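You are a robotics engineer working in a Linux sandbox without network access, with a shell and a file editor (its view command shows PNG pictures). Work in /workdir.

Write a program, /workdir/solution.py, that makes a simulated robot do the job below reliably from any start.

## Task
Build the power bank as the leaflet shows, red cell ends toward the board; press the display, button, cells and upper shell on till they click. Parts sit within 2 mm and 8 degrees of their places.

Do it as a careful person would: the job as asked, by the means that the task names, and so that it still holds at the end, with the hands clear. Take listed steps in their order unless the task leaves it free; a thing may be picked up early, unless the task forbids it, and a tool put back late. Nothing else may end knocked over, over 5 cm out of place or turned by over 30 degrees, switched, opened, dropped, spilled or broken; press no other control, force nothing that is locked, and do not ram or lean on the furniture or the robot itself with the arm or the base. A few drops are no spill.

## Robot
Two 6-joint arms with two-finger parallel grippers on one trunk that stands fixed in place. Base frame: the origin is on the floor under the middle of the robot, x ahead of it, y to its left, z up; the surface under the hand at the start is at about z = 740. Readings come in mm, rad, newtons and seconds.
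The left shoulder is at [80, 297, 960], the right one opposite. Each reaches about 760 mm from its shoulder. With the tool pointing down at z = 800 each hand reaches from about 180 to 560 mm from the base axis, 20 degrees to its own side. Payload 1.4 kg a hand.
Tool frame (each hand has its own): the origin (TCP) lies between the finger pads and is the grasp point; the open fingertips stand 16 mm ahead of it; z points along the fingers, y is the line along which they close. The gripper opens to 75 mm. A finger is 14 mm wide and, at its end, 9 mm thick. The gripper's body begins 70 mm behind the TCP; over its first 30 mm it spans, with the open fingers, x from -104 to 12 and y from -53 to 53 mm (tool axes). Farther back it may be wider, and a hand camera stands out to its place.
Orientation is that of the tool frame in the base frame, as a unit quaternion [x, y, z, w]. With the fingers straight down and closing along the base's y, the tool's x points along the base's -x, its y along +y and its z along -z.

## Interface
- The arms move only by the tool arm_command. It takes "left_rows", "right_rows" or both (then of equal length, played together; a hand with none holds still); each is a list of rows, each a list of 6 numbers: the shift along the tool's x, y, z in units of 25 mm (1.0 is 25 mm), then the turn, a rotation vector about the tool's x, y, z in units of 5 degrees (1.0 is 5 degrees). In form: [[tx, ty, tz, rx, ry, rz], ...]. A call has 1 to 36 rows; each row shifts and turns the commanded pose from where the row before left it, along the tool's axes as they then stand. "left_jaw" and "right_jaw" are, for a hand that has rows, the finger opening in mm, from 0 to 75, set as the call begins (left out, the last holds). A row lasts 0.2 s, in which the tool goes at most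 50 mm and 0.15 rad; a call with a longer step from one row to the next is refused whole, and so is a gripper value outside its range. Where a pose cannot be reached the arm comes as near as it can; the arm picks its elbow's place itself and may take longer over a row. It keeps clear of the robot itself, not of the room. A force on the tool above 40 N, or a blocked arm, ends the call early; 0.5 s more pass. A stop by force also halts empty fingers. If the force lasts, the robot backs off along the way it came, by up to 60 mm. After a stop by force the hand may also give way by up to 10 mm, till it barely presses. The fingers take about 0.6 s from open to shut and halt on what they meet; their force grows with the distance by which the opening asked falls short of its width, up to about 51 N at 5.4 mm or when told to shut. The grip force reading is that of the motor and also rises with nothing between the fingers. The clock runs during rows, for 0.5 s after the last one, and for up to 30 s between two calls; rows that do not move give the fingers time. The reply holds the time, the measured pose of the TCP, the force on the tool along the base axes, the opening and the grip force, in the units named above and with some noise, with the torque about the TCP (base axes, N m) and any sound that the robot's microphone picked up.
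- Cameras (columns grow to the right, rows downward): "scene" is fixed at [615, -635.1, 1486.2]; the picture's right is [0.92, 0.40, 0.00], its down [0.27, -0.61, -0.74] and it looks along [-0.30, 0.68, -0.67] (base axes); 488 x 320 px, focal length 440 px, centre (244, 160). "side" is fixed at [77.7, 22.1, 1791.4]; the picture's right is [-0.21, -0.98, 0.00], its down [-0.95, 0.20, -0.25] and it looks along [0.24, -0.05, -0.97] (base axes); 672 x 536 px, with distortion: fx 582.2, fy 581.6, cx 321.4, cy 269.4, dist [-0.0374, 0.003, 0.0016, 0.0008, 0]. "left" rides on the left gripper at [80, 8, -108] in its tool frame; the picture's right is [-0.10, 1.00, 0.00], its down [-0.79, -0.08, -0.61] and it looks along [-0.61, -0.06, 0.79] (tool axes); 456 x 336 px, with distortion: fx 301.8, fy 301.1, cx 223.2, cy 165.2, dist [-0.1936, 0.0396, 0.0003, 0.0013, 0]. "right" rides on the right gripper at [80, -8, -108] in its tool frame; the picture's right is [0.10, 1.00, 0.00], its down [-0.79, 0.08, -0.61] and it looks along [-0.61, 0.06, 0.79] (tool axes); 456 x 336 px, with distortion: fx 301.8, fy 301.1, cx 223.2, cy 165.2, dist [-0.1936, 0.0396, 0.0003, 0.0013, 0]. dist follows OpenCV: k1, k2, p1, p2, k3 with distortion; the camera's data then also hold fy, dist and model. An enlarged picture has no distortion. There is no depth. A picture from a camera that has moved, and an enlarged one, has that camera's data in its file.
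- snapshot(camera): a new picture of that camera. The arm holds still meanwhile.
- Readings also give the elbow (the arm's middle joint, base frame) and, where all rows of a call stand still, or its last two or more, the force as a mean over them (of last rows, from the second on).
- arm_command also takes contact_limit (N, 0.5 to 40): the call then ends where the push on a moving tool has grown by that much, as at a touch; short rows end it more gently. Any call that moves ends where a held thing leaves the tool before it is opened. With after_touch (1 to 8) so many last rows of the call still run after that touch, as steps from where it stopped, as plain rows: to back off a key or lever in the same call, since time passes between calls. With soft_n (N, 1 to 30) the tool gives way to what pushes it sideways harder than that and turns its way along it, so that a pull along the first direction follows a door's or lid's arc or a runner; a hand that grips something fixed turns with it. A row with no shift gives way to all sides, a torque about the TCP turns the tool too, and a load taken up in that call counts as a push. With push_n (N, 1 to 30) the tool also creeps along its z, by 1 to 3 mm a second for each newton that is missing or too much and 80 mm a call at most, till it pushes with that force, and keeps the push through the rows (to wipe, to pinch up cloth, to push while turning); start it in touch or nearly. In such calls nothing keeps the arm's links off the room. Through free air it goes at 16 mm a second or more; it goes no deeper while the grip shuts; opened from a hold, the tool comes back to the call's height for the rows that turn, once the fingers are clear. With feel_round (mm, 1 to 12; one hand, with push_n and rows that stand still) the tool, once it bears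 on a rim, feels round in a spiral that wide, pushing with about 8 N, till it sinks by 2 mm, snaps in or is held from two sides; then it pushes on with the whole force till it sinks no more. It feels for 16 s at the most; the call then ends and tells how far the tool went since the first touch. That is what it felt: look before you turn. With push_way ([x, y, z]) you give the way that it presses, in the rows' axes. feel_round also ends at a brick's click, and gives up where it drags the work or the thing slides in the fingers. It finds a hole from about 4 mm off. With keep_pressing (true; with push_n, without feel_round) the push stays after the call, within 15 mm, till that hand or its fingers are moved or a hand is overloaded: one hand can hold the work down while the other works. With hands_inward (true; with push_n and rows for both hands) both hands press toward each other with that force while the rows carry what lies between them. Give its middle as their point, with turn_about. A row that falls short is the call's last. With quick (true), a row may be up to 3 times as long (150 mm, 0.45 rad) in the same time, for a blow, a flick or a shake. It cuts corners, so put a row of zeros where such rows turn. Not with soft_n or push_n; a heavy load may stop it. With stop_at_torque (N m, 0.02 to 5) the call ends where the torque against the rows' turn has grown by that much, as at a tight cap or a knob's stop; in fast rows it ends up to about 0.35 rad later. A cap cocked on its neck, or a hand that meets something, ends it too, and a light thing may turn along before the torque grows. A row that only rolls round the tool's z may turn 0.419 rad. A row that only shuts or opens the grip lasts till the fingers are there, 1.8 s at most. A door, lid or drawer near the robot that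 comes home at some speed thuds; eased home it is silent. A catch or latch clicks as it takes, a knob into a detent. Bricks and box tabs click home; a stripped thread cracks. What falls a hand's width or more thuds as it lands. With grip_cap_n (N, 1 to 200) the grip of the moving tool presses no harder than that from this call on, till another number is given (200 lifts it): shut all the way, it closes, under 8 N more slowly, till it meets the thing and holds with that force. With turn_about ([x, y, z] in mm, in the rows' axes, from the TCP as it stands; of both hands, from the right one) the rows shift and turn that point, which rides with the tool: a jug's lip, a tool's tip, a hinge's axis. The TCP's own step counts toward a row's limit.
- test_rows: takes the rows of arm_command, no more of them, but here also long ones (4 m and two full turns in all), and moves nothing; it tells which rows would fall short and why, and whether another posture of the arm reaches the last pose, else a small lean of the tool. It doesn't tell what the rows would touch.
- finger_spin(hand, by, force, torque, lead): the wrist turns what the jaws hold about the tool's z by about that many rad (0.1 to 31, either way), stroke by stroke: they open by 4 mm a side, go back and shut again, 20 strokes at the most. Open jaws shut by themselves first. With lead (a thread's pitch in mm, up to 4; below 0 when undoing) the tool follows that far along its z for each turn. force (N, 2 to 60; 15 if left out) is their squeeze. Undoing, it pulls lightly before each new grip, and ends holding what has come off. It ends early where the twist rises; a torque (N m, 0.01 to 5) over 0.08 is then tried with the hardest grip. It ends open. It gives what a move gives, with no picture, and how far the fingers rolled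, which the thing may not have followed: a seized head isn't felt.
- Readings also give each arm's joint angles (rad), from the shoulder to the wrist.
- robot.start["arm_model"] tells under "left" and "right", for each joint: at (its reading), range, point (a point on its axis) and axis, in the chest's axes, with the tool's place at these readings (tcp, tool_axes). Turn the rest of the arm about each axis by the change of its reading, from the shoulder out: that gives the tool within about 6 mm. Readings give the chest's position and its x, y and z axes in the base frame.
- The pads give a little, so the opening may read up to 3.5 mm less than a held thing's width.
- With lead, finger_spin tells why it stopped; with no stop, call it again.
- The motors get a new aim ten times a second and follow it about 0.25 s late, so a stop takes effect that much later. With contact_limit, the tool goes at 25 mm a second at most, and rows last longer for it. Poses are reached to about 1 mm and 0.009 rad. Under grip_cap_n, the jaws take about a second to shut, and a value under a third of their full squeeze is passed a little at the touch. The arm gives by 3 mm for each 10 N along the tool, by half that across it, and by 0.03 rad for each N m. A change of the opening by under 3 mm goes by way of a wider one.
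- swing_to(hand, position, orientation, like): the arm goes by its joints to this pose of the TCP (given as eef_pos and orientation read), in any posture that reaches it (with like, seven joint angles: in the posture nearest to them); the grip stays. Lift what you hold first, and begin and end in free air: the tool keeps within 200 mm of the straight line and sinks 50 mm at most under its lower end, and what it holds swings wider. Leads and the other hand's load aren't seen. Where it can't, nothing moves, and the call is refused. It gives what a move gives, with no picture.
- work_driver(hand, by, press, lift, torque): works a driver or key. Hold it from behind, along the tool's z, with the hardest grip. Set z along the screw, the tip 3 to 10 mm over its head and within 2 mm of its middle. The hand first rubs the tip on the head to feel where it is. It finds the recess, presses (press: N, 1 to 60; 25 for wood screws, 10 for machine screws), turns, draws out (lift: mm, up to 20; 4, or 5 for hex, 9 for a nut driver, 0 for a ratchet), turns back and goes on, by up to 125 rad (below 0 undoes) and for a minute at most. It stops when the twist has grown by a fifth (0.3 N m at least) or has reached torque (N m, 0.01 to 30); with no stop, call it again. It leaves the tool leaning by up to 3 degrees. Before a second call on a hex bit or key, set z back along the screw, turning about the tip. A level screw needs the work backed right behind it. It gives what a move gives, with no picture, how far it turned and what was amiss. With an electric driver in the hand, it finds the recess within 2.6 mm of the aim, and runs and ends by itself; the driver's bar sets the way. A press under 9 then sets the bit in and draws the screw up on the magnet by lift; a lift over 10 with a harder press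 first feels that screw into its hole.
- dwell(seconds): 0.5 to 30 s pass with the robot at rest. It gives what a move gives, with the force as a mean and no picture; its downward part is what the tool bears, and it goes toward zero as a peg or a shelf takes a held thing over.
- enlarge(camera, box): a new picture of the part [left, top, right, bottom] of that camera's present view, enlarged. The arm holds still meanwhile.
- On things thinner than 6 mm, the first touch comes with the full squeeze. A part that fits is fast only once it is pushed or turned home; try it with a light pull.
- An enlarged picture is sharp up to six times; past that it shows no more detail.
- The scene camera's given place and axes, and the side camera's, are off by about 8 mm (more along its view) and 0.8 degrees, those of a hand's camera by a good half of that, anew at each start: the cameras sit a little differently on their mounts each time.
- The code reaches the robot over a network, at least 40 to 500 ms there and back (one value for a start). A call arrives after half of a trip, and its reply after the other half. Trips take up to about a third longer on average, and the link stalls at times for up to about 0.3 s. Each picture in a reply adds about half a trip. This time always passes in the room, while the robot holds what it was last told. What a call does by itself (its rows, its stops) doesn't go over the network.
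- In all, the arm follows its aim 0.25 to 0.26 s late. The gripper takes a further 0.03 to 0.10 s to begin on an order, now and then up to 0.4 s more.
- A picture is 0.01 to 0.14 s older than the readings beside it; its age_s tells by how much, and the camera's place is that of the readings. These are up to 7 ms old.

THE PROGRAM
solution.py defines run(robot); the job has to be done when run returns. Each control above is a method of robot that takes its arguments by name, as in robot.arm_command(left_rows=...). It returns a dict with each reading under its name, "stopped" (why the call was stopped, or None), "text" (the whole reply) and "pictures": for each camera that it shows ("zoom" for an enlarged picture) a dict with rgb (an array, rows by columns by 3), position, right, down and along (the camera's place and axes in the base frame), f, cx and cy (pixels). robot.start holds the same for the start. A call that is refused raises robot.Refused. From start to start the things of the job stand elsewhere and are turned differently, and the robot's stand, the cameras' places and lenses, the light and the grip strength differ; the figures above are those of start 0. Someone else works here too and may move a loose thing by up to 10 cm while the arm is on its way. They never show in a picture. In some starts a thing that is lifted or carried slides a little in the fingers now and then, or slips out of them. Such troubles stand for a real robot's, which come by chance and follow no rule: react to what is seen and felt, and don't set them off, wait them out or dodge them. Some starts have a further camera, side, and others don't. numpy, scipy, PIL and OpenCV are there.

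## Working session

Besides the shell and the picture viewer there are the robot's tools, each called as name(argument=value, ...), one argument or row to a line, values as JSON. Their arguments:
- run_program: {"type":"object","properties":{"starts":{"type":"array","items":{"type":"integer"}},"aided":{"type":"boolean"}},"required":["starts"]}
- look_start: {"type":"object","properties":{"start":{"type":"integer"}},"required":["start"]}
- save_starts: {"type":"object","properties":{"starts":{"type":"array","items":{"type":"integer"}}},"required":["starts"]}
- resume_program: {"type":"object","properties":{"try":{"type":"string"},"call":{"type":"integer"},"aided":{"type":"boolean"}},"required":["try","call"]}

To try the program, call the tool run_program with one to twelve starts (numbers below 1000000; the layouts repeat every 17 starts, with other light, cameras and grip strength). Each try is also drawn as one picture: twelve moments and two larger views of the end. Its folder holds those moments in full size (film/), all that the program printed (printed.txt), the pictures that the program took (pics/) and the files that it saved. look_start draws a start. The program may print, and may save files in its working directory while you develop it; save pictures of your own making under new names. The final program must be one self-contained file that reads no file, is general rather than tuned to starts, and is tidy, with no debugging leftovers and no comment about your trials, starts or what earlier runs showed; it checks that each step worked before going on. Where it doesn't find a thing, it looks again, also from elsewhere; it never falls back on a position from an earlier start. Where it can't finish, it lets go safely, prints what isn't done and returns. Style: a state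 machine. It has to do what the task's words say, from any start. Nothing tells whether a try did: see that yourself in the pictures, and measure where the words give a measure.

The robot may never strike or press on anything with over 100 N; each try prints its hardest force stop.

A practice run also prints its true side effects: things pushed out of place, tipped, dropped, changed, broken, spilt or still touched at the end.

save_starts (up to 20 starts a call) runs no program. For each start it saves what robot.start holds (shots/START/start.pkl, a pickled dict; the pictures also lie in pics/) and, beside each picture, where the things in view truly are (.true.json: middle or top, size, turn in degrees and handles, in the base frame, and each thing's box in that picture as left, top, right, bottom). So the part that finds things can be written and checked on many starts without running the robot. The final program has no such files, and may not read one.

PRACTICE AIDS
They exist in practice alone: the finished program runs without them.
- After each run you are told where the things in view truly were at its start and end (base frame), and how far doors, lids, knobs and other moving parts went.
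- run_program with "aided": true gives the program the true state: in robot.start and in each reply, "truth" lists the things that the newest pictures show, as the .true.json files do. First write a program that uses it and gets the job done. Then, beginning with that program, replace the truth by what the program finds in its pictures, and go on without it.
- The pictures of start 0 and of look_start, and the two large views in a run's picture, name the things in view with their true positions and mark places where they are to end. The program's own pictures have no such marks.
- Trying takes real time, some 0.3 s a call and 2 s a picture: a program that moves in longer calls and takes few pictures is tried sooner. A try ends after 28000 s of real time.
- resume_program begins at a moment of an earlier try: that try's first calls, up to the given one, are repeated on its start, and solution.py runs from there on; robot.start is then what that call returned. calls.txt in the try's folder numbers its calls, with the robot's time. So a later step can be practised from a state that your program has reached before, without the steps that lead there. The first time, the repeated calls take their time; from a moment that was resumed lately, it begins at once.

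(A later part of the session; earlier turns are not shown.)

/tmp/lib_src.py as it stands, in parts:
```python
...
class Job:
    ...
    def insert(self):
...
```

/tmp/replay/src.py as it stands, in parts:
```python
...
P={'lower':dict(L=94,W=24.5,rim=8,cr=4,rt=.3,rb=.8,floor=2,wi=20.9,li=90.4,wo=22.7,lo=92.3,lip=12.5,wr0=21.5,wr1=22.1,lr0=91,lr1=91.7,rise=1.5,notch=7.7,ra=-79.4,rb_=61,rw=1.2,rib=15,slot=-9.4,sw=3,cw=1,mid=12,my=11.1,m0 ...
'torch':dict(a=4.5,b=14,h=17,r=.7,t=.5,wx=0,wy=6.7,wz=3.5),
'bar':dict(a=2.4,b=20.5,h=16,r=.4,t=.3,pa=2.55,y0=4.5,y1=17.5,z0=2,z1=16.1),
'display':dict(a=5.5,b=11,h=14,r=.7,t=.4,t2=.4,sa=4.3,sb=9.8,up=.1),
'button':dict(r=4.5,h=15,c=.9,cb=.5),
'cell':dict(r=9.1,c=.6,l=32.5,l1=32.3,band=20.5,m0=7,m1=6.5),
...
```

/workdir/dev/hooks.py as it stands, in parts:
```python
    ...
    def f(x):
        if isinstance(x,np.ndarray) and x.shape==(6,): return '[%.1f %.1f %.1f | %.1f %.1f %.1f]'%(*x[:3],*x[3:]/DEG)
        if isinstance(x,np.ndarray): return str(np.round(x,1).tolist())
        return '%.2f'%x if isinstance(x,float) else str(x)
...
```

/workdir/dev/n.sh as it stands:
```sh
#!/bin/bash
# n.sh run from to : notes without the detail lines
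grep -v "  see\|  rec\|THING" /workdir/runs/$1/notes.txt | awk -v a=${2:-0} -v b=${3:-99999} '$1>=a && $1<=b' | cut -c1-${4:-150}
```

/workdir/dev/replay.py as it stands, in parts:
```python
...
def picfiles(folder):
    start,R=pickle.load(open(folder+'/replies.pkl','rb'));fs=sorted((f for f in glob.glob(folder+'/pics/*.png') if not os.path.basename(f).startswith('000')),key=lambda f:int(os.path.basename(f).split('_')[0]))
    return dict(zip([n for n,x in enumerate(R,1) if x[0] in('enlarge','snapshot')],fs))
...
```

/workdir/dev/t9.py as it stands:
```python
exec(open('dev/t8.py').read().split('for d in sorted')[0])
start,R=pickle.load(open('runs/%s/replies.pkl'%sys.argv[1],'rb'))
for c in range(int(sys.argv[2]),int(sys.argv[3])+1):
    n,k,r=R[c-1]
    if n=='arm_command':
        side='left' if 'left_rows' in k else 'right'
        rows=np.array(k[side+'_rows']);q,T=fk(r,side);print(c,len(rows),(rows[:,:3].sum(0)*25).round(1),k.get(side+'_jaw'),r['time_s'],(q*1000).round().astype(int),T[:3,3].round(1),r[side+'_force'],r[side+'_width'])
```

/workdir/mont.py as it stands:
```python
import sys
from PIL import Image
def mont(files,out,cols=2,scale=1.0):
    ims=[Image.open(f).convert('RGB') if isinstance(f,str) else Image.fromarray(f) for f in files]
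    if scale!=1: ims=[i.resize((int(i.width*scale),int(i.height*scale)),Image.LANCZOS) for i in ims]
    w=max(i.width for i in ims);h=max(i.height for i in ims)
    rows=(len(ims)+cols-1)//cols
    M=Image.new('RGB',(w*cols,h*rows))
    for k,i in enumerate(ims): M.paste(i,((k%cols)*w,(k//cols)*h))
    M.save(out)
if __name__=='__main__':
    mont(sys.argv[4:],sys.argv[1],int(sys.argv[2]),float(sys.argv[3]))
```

View /workdir/tmp/a.png

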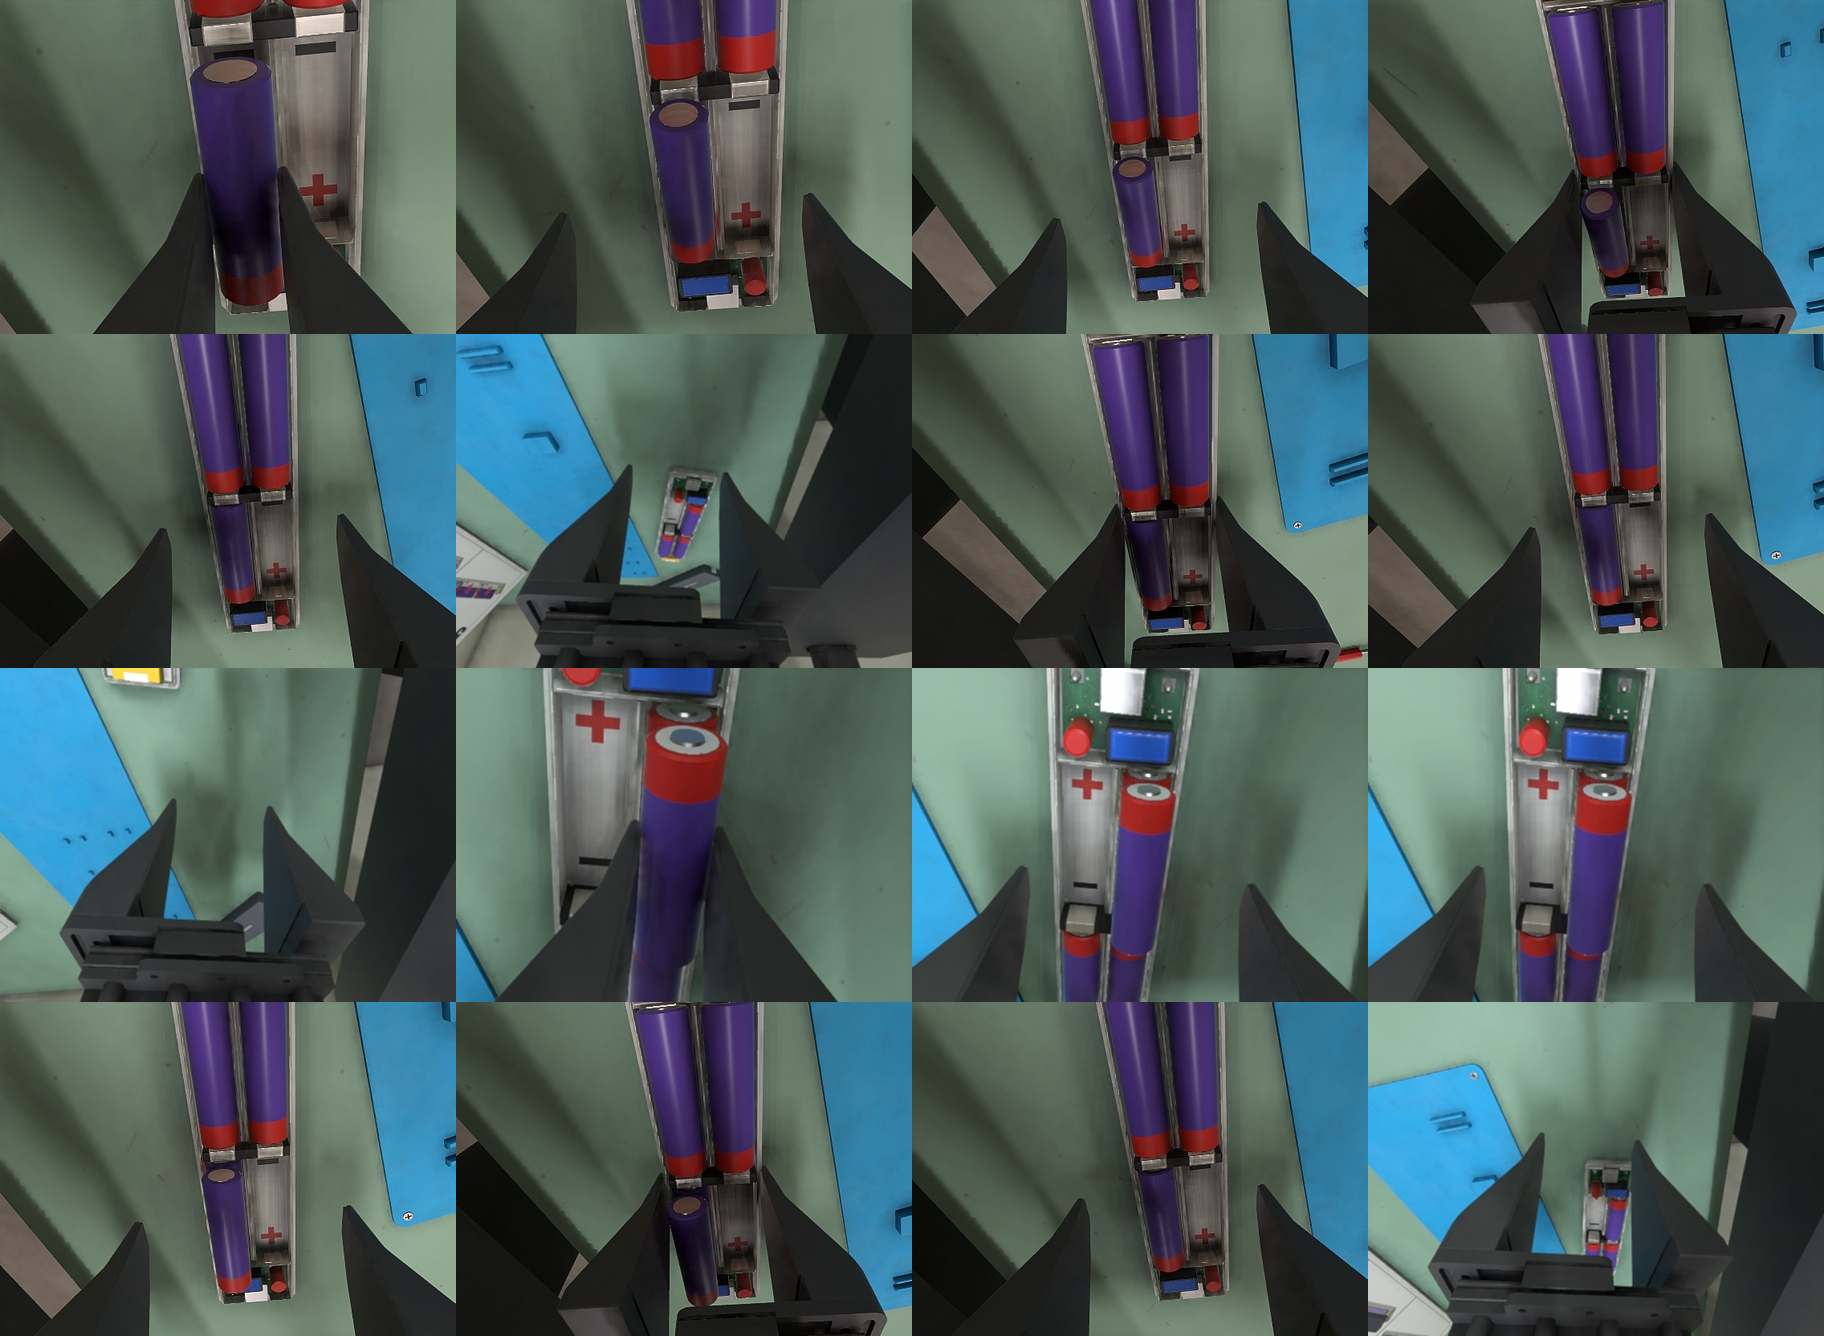

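```bash
cd /workdir
bash dev/n.sh 029_start149 187 266 170 | grep -v "REPLY" | head -40; rm -f tmp/*; cd dev; python3 - <<'E'
import sys,glob;sys.path.insert(0,'/workdir')
from mont import mont
d='/workdir/runs/029_start149'
fs=[f for f in sorted(glob.glob(d+'/m*boa*')) if int(f.split('/m')[-1][:3])>170];print([f.split('/')[-1] for f in fs])
mont(fs[:8],'/workdir/tmp/a.png',4,1)
E
cat replay.py; grep -n "BOARD_SOLIDS" -A12 ../src/22_models.py
```

```text
187 MOVE board right 31 False 16.51
192 align 0 1.21 [-0.6 -1.0 -0.6 | -0.0 0.6 -0.1]
197 at grip [0.8 -0.9 -2.5 | 0.0 1.1 -0.2]
198 width 26.10
202 MOVE board right 19 False 16.66
210 MOVE board right 17 False 19.20
218 MOVE board right 19 False 21.71
226 MOVE board right 17 False 24.25
234 MOVE board right 19 False 26.75
242 MOVE board right 17 False 29.30
250 MOVE board right 33 False 31.65
255 align 0 3.54 [3.1 -0.1 2.1 | -0.5 -0.1 -0.1]
257 align 1 0.91 [-0.7 -0.5 -0.2 | 0.1 -0.1 0.2]
260 at grip [-2.7 -0.3 -1.0 | 0.2 -0.3 0.0]
261 width 26.10
264 MOVE board right r False 21.32
['m190_99_boa.jpg', 'm192_100_boa.jpg', 'm253_101_boa.jpg', 'm255_102_boa.jpg', 'm257_103_boa.jpg']
"""replay(folder): runs that folder's solution.py (or given source) on its recorded replies; returns its globals."""
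import pickle,os,sys,glob,numpy as np
from PIL import Image
def picfiles(folder):
    start,R=pickle.load(open(folder+'/replies.pkl','rb'));fs=sorted((f for f in glob.glob(folder+'/pics/*.png') if not os.path.basename(f).startswith('000')),key=lambda f:int(os.path.basename(f).split('_')[0]))
    return dict(zip([n for n,x in enumerate(R,1) if x[0] in('enlarge','snapshot')],fs))
TMP='/tmp/replay%d'%os.getpid()
class Done(BaseException): pass
class Replay:
    class Refused(Exception): pass
    def __init__(s,folder,upto=None):
        s.folder=os.path.abspath(folder);s.start,s.replies=pickle.load(open(folder+'/replies.pkl','rb'));s.n=0;s.files=picfiles(s.folder);s.upto=upto or len(s.replies)
    def __getattr__(s,name):
        def call(**k):
            if s.n>=s.upto: raise Done()
            was,args,r=s.replies[s.n];s.n+=1
            if was=='refused': raise s.Refused(r)
            if was!=name: print('diverged at',s.n,was,name);raise Done()
            r=dict(r,pictures={c:dict(p,rgb=np.array(Image.open(s.files[s.n]).convert('RGB'))) for c,p in r['pictures'].items()})
            return r
        return call
def replay(folder,upto=None,source=None):
    robot=Replay(folder,upto);src=source or open(folder+'/solution.py').read();here=os.getcwd();os.makedirs(TMP,exist_ok=True);os.chdir(TMP)
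    open(TMP+'/src.py','w').write(src);G={'__name__':'builtins'};exec(compile(src,TMP+'/src.py','exec'),G)
    try: G['run'](robot)
    except Done: pass
    finally: os.chdir(here)
    return G
58:BOARD_SOLIDS = [box(GREEN, both(13.57), both(19.94), (0, 1.38)),
59-                box(METAL, (0.08, 13.6), both(6.96), (1.38, 8.17)),
60-                roofed(BLACK, both(2.55, -7.22), both(8, -6.94), (1.38, 5.25), both(1.82, -7.22), both(7.28, -6.94), 1.06),
61-                box(METAL, both(3.47, -7.17), both(3.47, 13.02), (1.38, 3.99)),
62-                lathe(BLACK, [(3.99, 1.96), (6.57, 1.96), (8.16, 1.15)], (-7.17, 13.02), sides=10),
63-                box(UNKNOWN, (12.6, 13.65), both(6.46), (1.88, 7.67)),
64-                *(box(UNKNOWN, both(2.3, 8), both(2.3, y), (0.38, 1.43)) for y in both(15))]
65-DISPLAY_SOLIDS = [rounded(BLACK, both(5.49), both(10.94), (0, 14.11), 0.76),
66-                  box(BLUE, both(4.63), both(9.5), (13.11, 14.23))]
67-BUTTON_SOLIDS = [lathe(RED, [(0, 4.44), (14.51, 4.44), (15.05, 3.9)])]
68-CELL_SOLIDS = [lathe(PURPLE, [(-32.5, 8.47), (-31.74, 9.23), (21.09, 9.23)], axis=0),
69-               lathe(RED, [(21.09, 9.23), (31.5, 9.23), (32.26, 8.47)], axis=0),
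70-               lathe(METAL, [(-32.6, 6.16), (-31.5, 6.16)], axis=0, sides=16),
```

View /workdir/tmp/a.png

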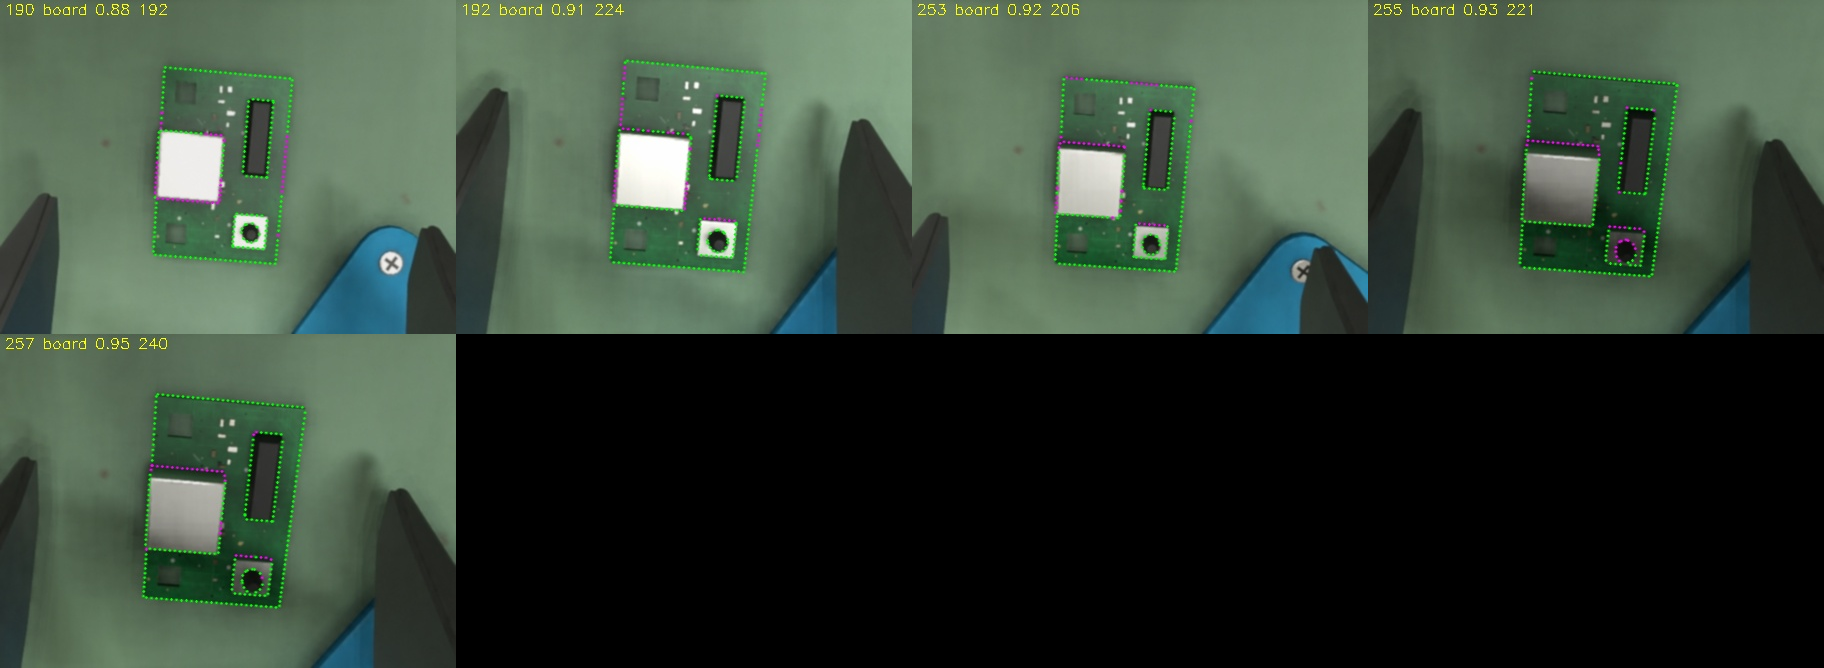

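```bash
cd /workdir; python3 dev/t9.py 029_start149 191 200 | cut -c1-170; python3 dev/t9.py 029_start149 256 262 | cut -c1-170; bash dev/n.sh 029_start136 138 345 150 | grep -v "align\|in hand"; ls runs/029_start136/*.py; grep -n "BAR_SOLIDS" -A4 src/22_models.py
```

```text
191 28 [ 2.6 -1.6 32.6] None 298.0 [-312  571 2236  735   -5   -9] [ 217.7 -350.4  766.3] [-2.3, 1.9, 0.4] 59.0
193 1 [0. 0. 0.] 41.4 299.9 [-311  571 2234  735   -5   -7] [ 218.6 -350.5  766.3] [-3.2, -0.4, 0.3] 40.8
194 9 [-4.7 -0.1 11.1] None 302.5 [-312  613 2234  696   -5   -9] [ 218.1 -350.6  755. ] [0.1, 1.4, 0.0] 40.9
195 6 [-1.1 -0.   2.6] None 304.4 [-311  614 2234  696   -5   -9] [ 218.  -350.3  754.8] [-2.3, 0.4, 3.6] 41.0
196 6 [-1.1 -0.   2.5] None 306.4 [-312  616 2232  698   -5   -9] [ 217.9 -350.5  754.8] [-2.9, 0.9, 6.7] 41.0
197 6 [-1.1 -0.   2.5] None 308.4 [-311  621 2229  702   -5   -9] [ 217.4 -350.2  754.6] [-1.6, -0.3, 7.3] 41.0
198 1 [0. 0. 0.] 0.0 310.4 [-312  634 2227  700   -4   -5] [ 216.  -349.9  752.4] [-0.3, 0.5, 4.8] 26.1
199 1 [0. 0. 0.] 35.1 311.6 [-311  634 2227  702  -12   -3] [ 216.1 -348.3  752.7] [-1.2, 0.1, 5.0] 35.1
200 10 [  8.4   0.2 -20.3] None 315.4 [-312  571 2239  738  -11   -7] [ 216.3 -348.8  766.7] [3.0, -0.9, -1.1] 35.1
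256 28 [-3.4  0.6 -2.2] None 397.0 [-321  375 2417  538   -2  -26] [ 219.8 -354.   768.3] [-3.3, 1.8, 0.6] 58.9
258 1 [0. 0. 0.] 41.4 399.4 [-318  374 2417  536   -4  -26] [ 220.7 -353.4  768.2] [-1.3, 0.2, -0.1] 41.1
259 9 [-2.3 -0.1 11.9] None 402.0 [-316  424 2416  492   -4  -26] [ 221.4 -353.3  756.9] [-1.8, 0.5, -0.4] 41.1
260 6 [-0.5 -0.   2.9] None 403.9 [-318  431 2419  476   -2  -26] [ 222.  -354.2  754.3] [-2.4, 0.3, 0.0] 41.1
261 1 [0. 0. 0.] 0.0 405.9 [-316  431 2419  476   -2  -26] [ 222.1 -353.9  754.3] [-2.0, 0.0, 0.9] 26.1
262 1 [0. 0. 0.] 35.1 407.1 [-316  431 2419  476   -4  -26] [ 222.2 -353.6  754.3] [-1.5, 0.2, -0.3] 35.4
138 INSPECT torch 0.42 [0.1 -0.2 0.2 | -0.2 0.5 -0.1] False
138 MOVE contact bar left 90 False 17.19
141 MOVE contact bar left 90 False 16.96
151 at grip [-0.5 -0.0 0.6 | -0.1 -0.6 0.1]
152 width 39.60
167 set aside True [-0.2 -3.4 5.8 | -0.0 0.0 -0.1]
167 MOVE contact bar right 100 False 10.18
179 at grip [3.2 0.2 -3.0 | -0.2 0.4 -0.3]
179 width 58.80
183 MOVE contact bar right 100 False 13.16
196 at grip [0.6 0.5 -4.6 | -0.7 -0.4 -0.1]
196 width 58.70
200 MOVE contact bar right 109 False 14.55
213 at grip [-1.2 -0.1 -1.7 | 0.0 -0.0 -0.0]
214 width 14.90
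230 set aside True [0.0 -1.6 -0.2 | 0.3 0.0 -0.0]
230 MOVE contact bar right 100 False 10.16
245 at grip [2.2 1.7 -1.2 | 0.1 0.7 -0.1]
246 width 39.80
260 UNSEEN contact bar 0.50 61 [4.9 -0.9 0.2 | -0.1 -0.0 1.4]
260 set aside True [3.3 0.7 2.7 | 0.3 85.3 4.0]
260 MOVE contact bar right 100 False 9.89
269 at grip [3.3 -1.1 -2.4 | 0.3 0.4 -0.1]
269 width 58.80
273 MOVE contact bar right 100 False 12.89
282 at grip [1.8 -1.4 -3.0 | -0.1 0.2 0.0]
282 width 58.70
286 MOVE contact bar right 109 False 14.75
298 at grip [-0.0 -1.6 -2.3 | 0.1 -0.2 0.1]
299 width 15.20
313 set aside True [0.0 1.8 0.6 | 0.1 0.0 -0.0]
313 MOVE contact bar right 100 False 10.16
329 at grip [1.1 -2.0 -1.4 | -0.4 0.5 0.0]
330 width 39.90
345 set aside True [3.0 -0.7 0.0 | 0.0 -0.0 0.0]
345 MOVE contact bar right 1 True 2.19
runs/029_start136/solution.py
56:BAR_SOLIDS = [rounded(BLACK, both(2.5), both(20.48), (0, 16.05), 0.3),
57-              *(box(METAL, both(2.53), (s * 5.17, s * 17.31), (2.92, 16.08)) for s in (-1, 1))]
58-BOARD_SOLIDS = [box(GREEN, both(13.57), both(19.94), (0, 1.38)),
59-                box(METAL, (0.08, 13.6), both(6.96), (1.38, 8.17)),
60-                roofed(BLACK, both(2.55, -7.22), both(8, -6.94), (1.38, 5.25), both(1.82, -7.22), both(7.28, -6.94), 1.06),
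```

```bash
cd /workdir; rm -f tmp/*; cd dev; python3 - <<'E'
import sys,glob;sys.path.insert(0,'/workdir')
from mont import mont
from replay import picfiles
d='/workdir/runs/029_start136';P=picfiles(d)
near=lambda c:P[min(P,key=lambda k:abs(k-c))]
mont([near(c) for c in (167,172,191,230,240,248,251,260)],'/workdir/tmp/a.png',4,1)
E
cd ..; grep "rec contact\|in hand" runs/029_start136/notes.txt | awk '$1>130 && $1<350' | cut -c1-120;  python3 dev/t9.py 029_start136 173 180 | cut -c1-170
```

```text
132 in hand [0.3, -0.1, -0.0] [-0.8, 0.7, -0.2] 1.50
141   rec contact bar True 0.70 0.77 88 1.00 [560.9, 33.6, 742.8] [1.0, 0.0, 0.0]
144   rec contact bar True 0.74 0.77 100 1.00 [560.7, 33.4, 743.0] [1.0, 0.0, 0.0]
155 in hand [-5.7, -0.0, 0.4] [0.3, 1.4, -0.2] 
158 in hand [-5.5, -0.0, 0.8] [0.4, 0.9, -0.1] 
167   rec contact bar True 0.81 0.97 127 1.00 [365.0, -117.7, 742.8] [1.0, 0.0, 0.0]
173   rec contact bar True 0.89 0.87 132 1.00 [361.3, -111.6, 742.5] [1.0, 0.0, 0.0]
186   rec contact bar True 0.89 0.89 135 1.00 [361.2, -112.1, 742.5] [1.0, 0.0, 0.0]
203   rec contact bar True 0.90 1.00 146 1.00 [362.3, -108.7, 741.9] [1.0, 0.0, 0.0]
217 in hand [-3.1, 1.2, 0.1] [0.3, -0.1, 0.0] 
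220 in hand [-3.9, 1.5, 0.1] [0.2, -0.2, 0.0] 
230   rec contact bar True 0.89 0.94 130 1.00 [368.3, -199.8, 742.7] [1.0, 0.0, 0.0]
233   rec contact bar True 0.90 0.85 123 1.00 [368.7, -200.1, 742.3] [1.0, 0.0, 0.0]
249 in hand [-6.8, -0.0, -1.0] [0.1, 3.4, -0.0] 
252 in hand [-6.7, -0.1, 0.3] [0.1, 2.6, 0.0] 
260   rec contact bar True 0.71 0.91 106 1.00 [380.3, -80.5, 744.5] [1.0, 0.0, 0.0]
263   rec contact bar True 0.87 0.84 139 1.00 [379.2, -80.7, 743.9] [1.0, 0.0, 0.0]
276   rec contact bar True 0.86 0.83 132 1.00 [378.8, -80.5, 743.9] [1.0, 0.0, 0.0]
289   rec contact bar True 0.88 0.97 137 1.00 [379.0, -78.0, 742.7] [1.0, 0.0, 0.0]
302 in hand [-3.2, 1.5, 0.1] [0.2, 0.5, -0.1] 
305 in hand [-3.0, 1.6, 0.1] [0.2, 0.7, -0.1] 
313   rec contact bar True 0.90 0.95 140 1.00 [371.7, -200.6, 742.6] [1.0, 0.0, 0.0]
316   rec contact bar True 0.90 0.80 121 1.00 [372.0, -201.2, 742.9] [1.0, 0.0, 0.0]
333 in hand [-5.9, -0.1, 0.0] [-0.2, 3.2, 0.2] 
336 in hand [-5.5, -0.1, 0.1] [-0.1, 2.7, 0.2] 
345   rec contact bar True 0.69 0.99 202 1.00 [443.0, -199.0, 748.0] [-0.0, -0.0, -1.0]
348   rec contact bar True 0.81 0.98 87 1.00 [441.9, -198.4, 746.0] [-0.0, -0.0, -1.0]
174 28 [ 5.3  3.5 37.9] None 251.0 [ 312  977 1412 1093 -311  820] [ 365.6 -115.8  770.2] [-3.5, -1.3, 0.8] 74.9
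176 1 [0. 0. 0.] 59.0 252.2 [ 312  977 1414 1093 -311  820] [ 365. -116.  770.] [-1.7, -0.8, 0.6] 58.9
177 9 [-4.4  0.5  9. ] None 254.5 [ 314  993 1415 1072 -311  820] [ 365.3 -115.1  762.5] [-3.5, -0.7, 2.1] 58.9
178 6 [-2.   0.2  4.1] None 256.3 [ 314  995 1414 1072 -313  820] [ 365.2 -114.8  762.1] [-5.1, -1.5, 3.0] 58.8
179 6 [-1.8  0.2  3.7] None 258.1 [ 314  997 1412 1073 -316  819] [ 365.3 -114.4  762. ] [-5.7, -2.3, 4.6] 58.8
180 1 [0. 0. 0.] 67.8 259.0 [ 312  997 1414 1080 -309  819] [ 363.8 -116.7  762. ] [-0.9, -1.3, 4.4] 67.8
```

View /workdir/tmp/a.png

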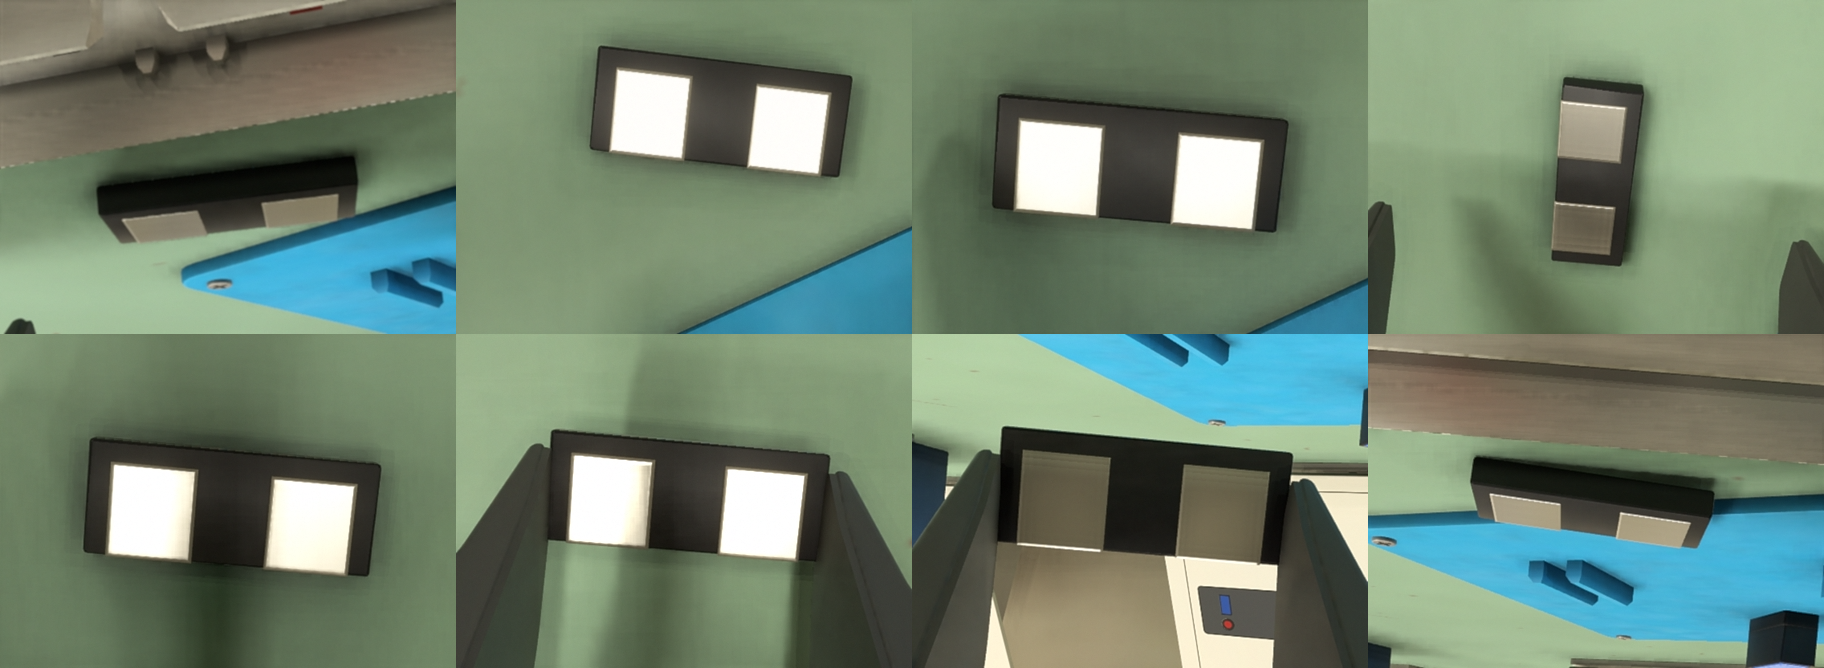

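```bash
cd /workdir; sed -n 28,56p src/22_models.py; sed -n 68,76p src/22_models.py; awk '$1>=484 && $1<=496' runs/029_start152/notes.txt | cut -c1-130; echo; awk '$1>=476 && $1<=500' runs/029_start144/notes.txt | cut -c1-130;  rm -f tmp/*; cd dev; python3 - <<'E'
import sys,glob;sys.path.insert(0,'/workdir')
from mont import mont
g=lambda r,c:sorted(glob.glob('/workdir/runs/029_start%d/m%03d_*'%(r,c)))
fs=g(152,486)[:1]+g(152,488)+g(152,496)[1:]
a=[f for f in sorted(glob.glob('/workdir/runs/029_start144/m4[89]*')) if int(f.split('/m')[-1][:3])<=497];print(a[-6:])
mont(fs+a[-6:-5]+a[-4:-2]+a[-1:],'/workdir/tmp/a.png',4,1.1)
E
```

```text
    solids += [roofed(WHITE, x, both(1), (floor, 12), x, both(0.15), 1.5) for x in ((-79.4, -12.4), (-6.4, 61))]
    solids.append(box(WHITE, (61, 90.4), both(inside), (floor, 5)))
    for s in (-1, 1):
        solids += [box(WHITE, (-90.4, -79.4), (s * 14.6, s * inside), (floor, 10)),
                   lathe(WHITE, [(5, 1.8), (8, 1.8), (10, 0.5)], (84.5, s * 15), sides=8)]
    for y in both(11.08):
        ink = (floor, floor + 0.05)
        solids += [box(BLACK, both(1.45, x), both(5.46, y), ink) for x in (-69.12, 2.66)]
        solids += [box(RED, both(a, x), both(b, y), ink) for x in (-23.13, 48.66) for a, b in ((1.65, 5.94), (5.94, 1.65))]
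    return solids


def finger_solids(width):
    """Each finger as its pad, its tip and its root."""
    def section(sign, z, inner, outer, bevel=0.0, margin=0.0):
        front, back = 6.5 + 0.013 * (16 - z) + margin, -4.46 - 0.907 * (16 - z) - margin
        return [(x, sign * (width / 2 + y), z) for x, y in ((front, inner), (front - bevel, outer), (back, inner), (back + 2, outer))]

    pad = (15.81, 0, 0.92), (2.26, 0, 1.92), (-11.57, 0.83, 2.92)
    tip = (16, 1.64, 2.62, 0.3), (15.15, 0.82, 3.19, 0.6), (-11.57, 1.92, 7.74, 0.6)
    root = (-10.07, 0, 8.24, 0, 0.5), (-66, 0, 31, 0, 2)
    return [(colour, np.vstack([section(sign, *cut) for cut in cuts]))
            for sign in (-1, 1) for colour, cuts in ((FINGER, pad), (FINGER, tip), (UNKNOWN, root))]


LOWER_SOLIDS = lower_solids()
TORCH_SOLIDS = [rounded(YELLOW, both(4.48), both(13.99), (0, 17.08), 0.76, top=0.46, bottom=0.46),
                box(WHITE, (-4.53, -0.53), both(7.07), (3.42, 17.13))]
BAR_SOLIDS = [rounded(BLACK, both(2.5), both(20.48), (0, 16.05), 0.3),
CELL_SOLIDS = [lathe(PURPLE, [(-32.5, 8.47), (-31.74, 9.23), (21.09, 9.23)], axis=0),
               lathe(RED, [(21.09, 9.23), (31.5, 9.23), (32.26, 8.47)], axis=0),
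               lathe(METAL, [(-32.6, 6.16), (-31.5, 6.16)], axis=0, sides=16),
               lathe(METAL, [(31.26, 7.12), (32.36, 7.12)], axis=0, sides=16)]
UPPER_SOLIDS = [rounded(GREY, both(94), both(24.12), (0, 16.13), 3.62, bottom=0.24),
                lathe(HOLE, [(15.1, 5.8), (16.18, 5.8)], (69.3, 13), sides=20),
                box(HOLE, both(4.6, 69.3), both(10, -7.5), (15.1, 16.18))]


484   see cell 0.95 87 [0.2 -0.0 -0.3 | 0.0 -0.3 0.0]
484 in hand [-0.3, 0.1, 0.2] [-0.2, 0.0, -0.1] 4
484   see lower shell 0.88 223 [0.8 -0.6 0.2 | 0.0 0.1 -0.2]
484 align 3 1.78 [1.8 0.2 0.7 | -0.0 -0.1 0.0]
486   see cell 0.96 89 [0.1 -0.0 -0.2 | 0.0 -0.1 -0.0]
486 in hand [-0.3, 0.1, 0.3] [-0.3, -0.0, -0.1] 4
486   see lower shell 0.87 226 [-0.0 0.2 0.3 | -0.0 0.0 -0.1]
486 align 4 1.64 [-0.2 1.4 -0.4 | -0.3 -0.5 -0.1]
488   see cell 0.96 96 [-0.1 0.0 -1.3 | 0.1 0.1 -0.0]
488 in hand [-0.3, 0.1, 1.7] [-0.3, -0.2, -0.1] 4
488   see lower shell 0.90 239 [-1.1 0.4 0.2 | -0.0 0.1 0.1]
488 align 5 0.41 [0.4 -0.0 0.7 | -0.2 -0.5 0.0]
491 down 0.29 [0.4 0.2 4.3 | 0.2 -0.3 -0.0] 2.50 False
496   see lower shell 0.79 273 [0.0 -0.1 0.3 | 0.2 -0.1 -0.1]
496   see cell 0.90 82 [1.1 -0.1 3.9 | 0.0 13.5 0.3]
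496 INSPECT cell 9.85 [1.3 -0.1 3.5 | 0.0 13.3 0.3] False
496 MOVE lower shell left 0 False 8.00

476 width 17.50
478   see cell 0.89 71 [-0.1 0.0 0.1 | -0.0 -0.4 -0.2]
478 in hand [-0.2, 0.0, -2.3] [-0.0, 0.2, 0.1] 4.33
481   see lower shell 0.92 233 [-2.3 2.0 -0.0 | 0.2 0.2 -0.7]
483   see cell 0.89 87 [0.4 0.0 0.5 | -0.0 -0.4 0.0]
483 in hand [-0.6, -0.0, -2.8] [-0.0, 0.4, 0.1] 4.78
483   see lower shell 0.90 216 [0.6 -0.0 -0.3 | 0.1 -0.0 -0.3]
483 align 0 4.02 [2.9 2.0 -1.3 | 0.3 0.7 -0.8]
485   see cell 0.93 84 [0.1 0.0 0.1 | 0.0 -0.0 -0.0]
485 in hand [-0.6, -0.0, -2.8] [0.0, 0.5, 0.1] 4.80
485   see lower shell 0.89 250 [-0.2 -1.2 -0.5 | 0.1 0.1 -0.0]
485 align 1 1.01 [-0.4 -0.7 0.7 | -0.1 -0.2 0.3]
487   see cell 0.94 87 [0.0 0.0 -0.0 | 0.0 0.0 0.0]
487 in hand [-0.6, -0.0, -2.8] [0.0, 0.5, 0.1] 4.76
487   see lower shell 0.89 238 [-0.5 0.6 -0.3 | 0.1 0.1 -0.1]
487 align 2 1.44 [0.8 -1.1 0.3 | -0.1 0.3 -0.0]
489   see cell 0.95 71 [0.2 0.0 0.2 | -0.0 -0.2 0.0]
489 in hand [-0.7, -0.0, -2.8] [0.0, 0.5, 0.1] 4.82
489   see lower shell 0.85 225 [-0.9 -0.0 0.1 | 0.1 0.1 -0.2]
489 align 3 0.80 [0.6 0.4 0.8 | -0.4 -0.2 0.0]
492 down 0.50 [0.4 -0.2 5.3 | -0.2 -0.1 0.0] 2.60 False
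497   see lower shell 0.89 229 [-0.6 -0.1 -0.0 | -0.0 0.1 -0.2]
497   see cell 0.87 74 [-0.0 0.1 6.1 | 0.0 -13.6 -0.2]
497 INSPECT cell 9.84 [-0.3 0.1 5.5 | 0.0 -13.4 -0.2] False
497 MOVE cell right 3 True 4.50
500   see cell 0.91 115 [1.2 -0.8 -0.2 | -0.0 -1.6 0.4]
500   rec cell True 0.93 0.94 123 1.00 [441.5, -236.7, 757.7] [-0.0, -0.0, -1.0]
['/workdir/runs/029_start144/m487_177_cel.jpg', '/workdir/runs/029_start144/m487_178_low.jpg', '/workdir/runs/029_start144/m489_179_cel.jpg', '/workdir/runs/029_start144/m489_180_low.jpg', '/workdir/runs/029_start144/m497_181_low.jpg', '/workdir/runs/029_start144/m497_182_cel.jpg']
```

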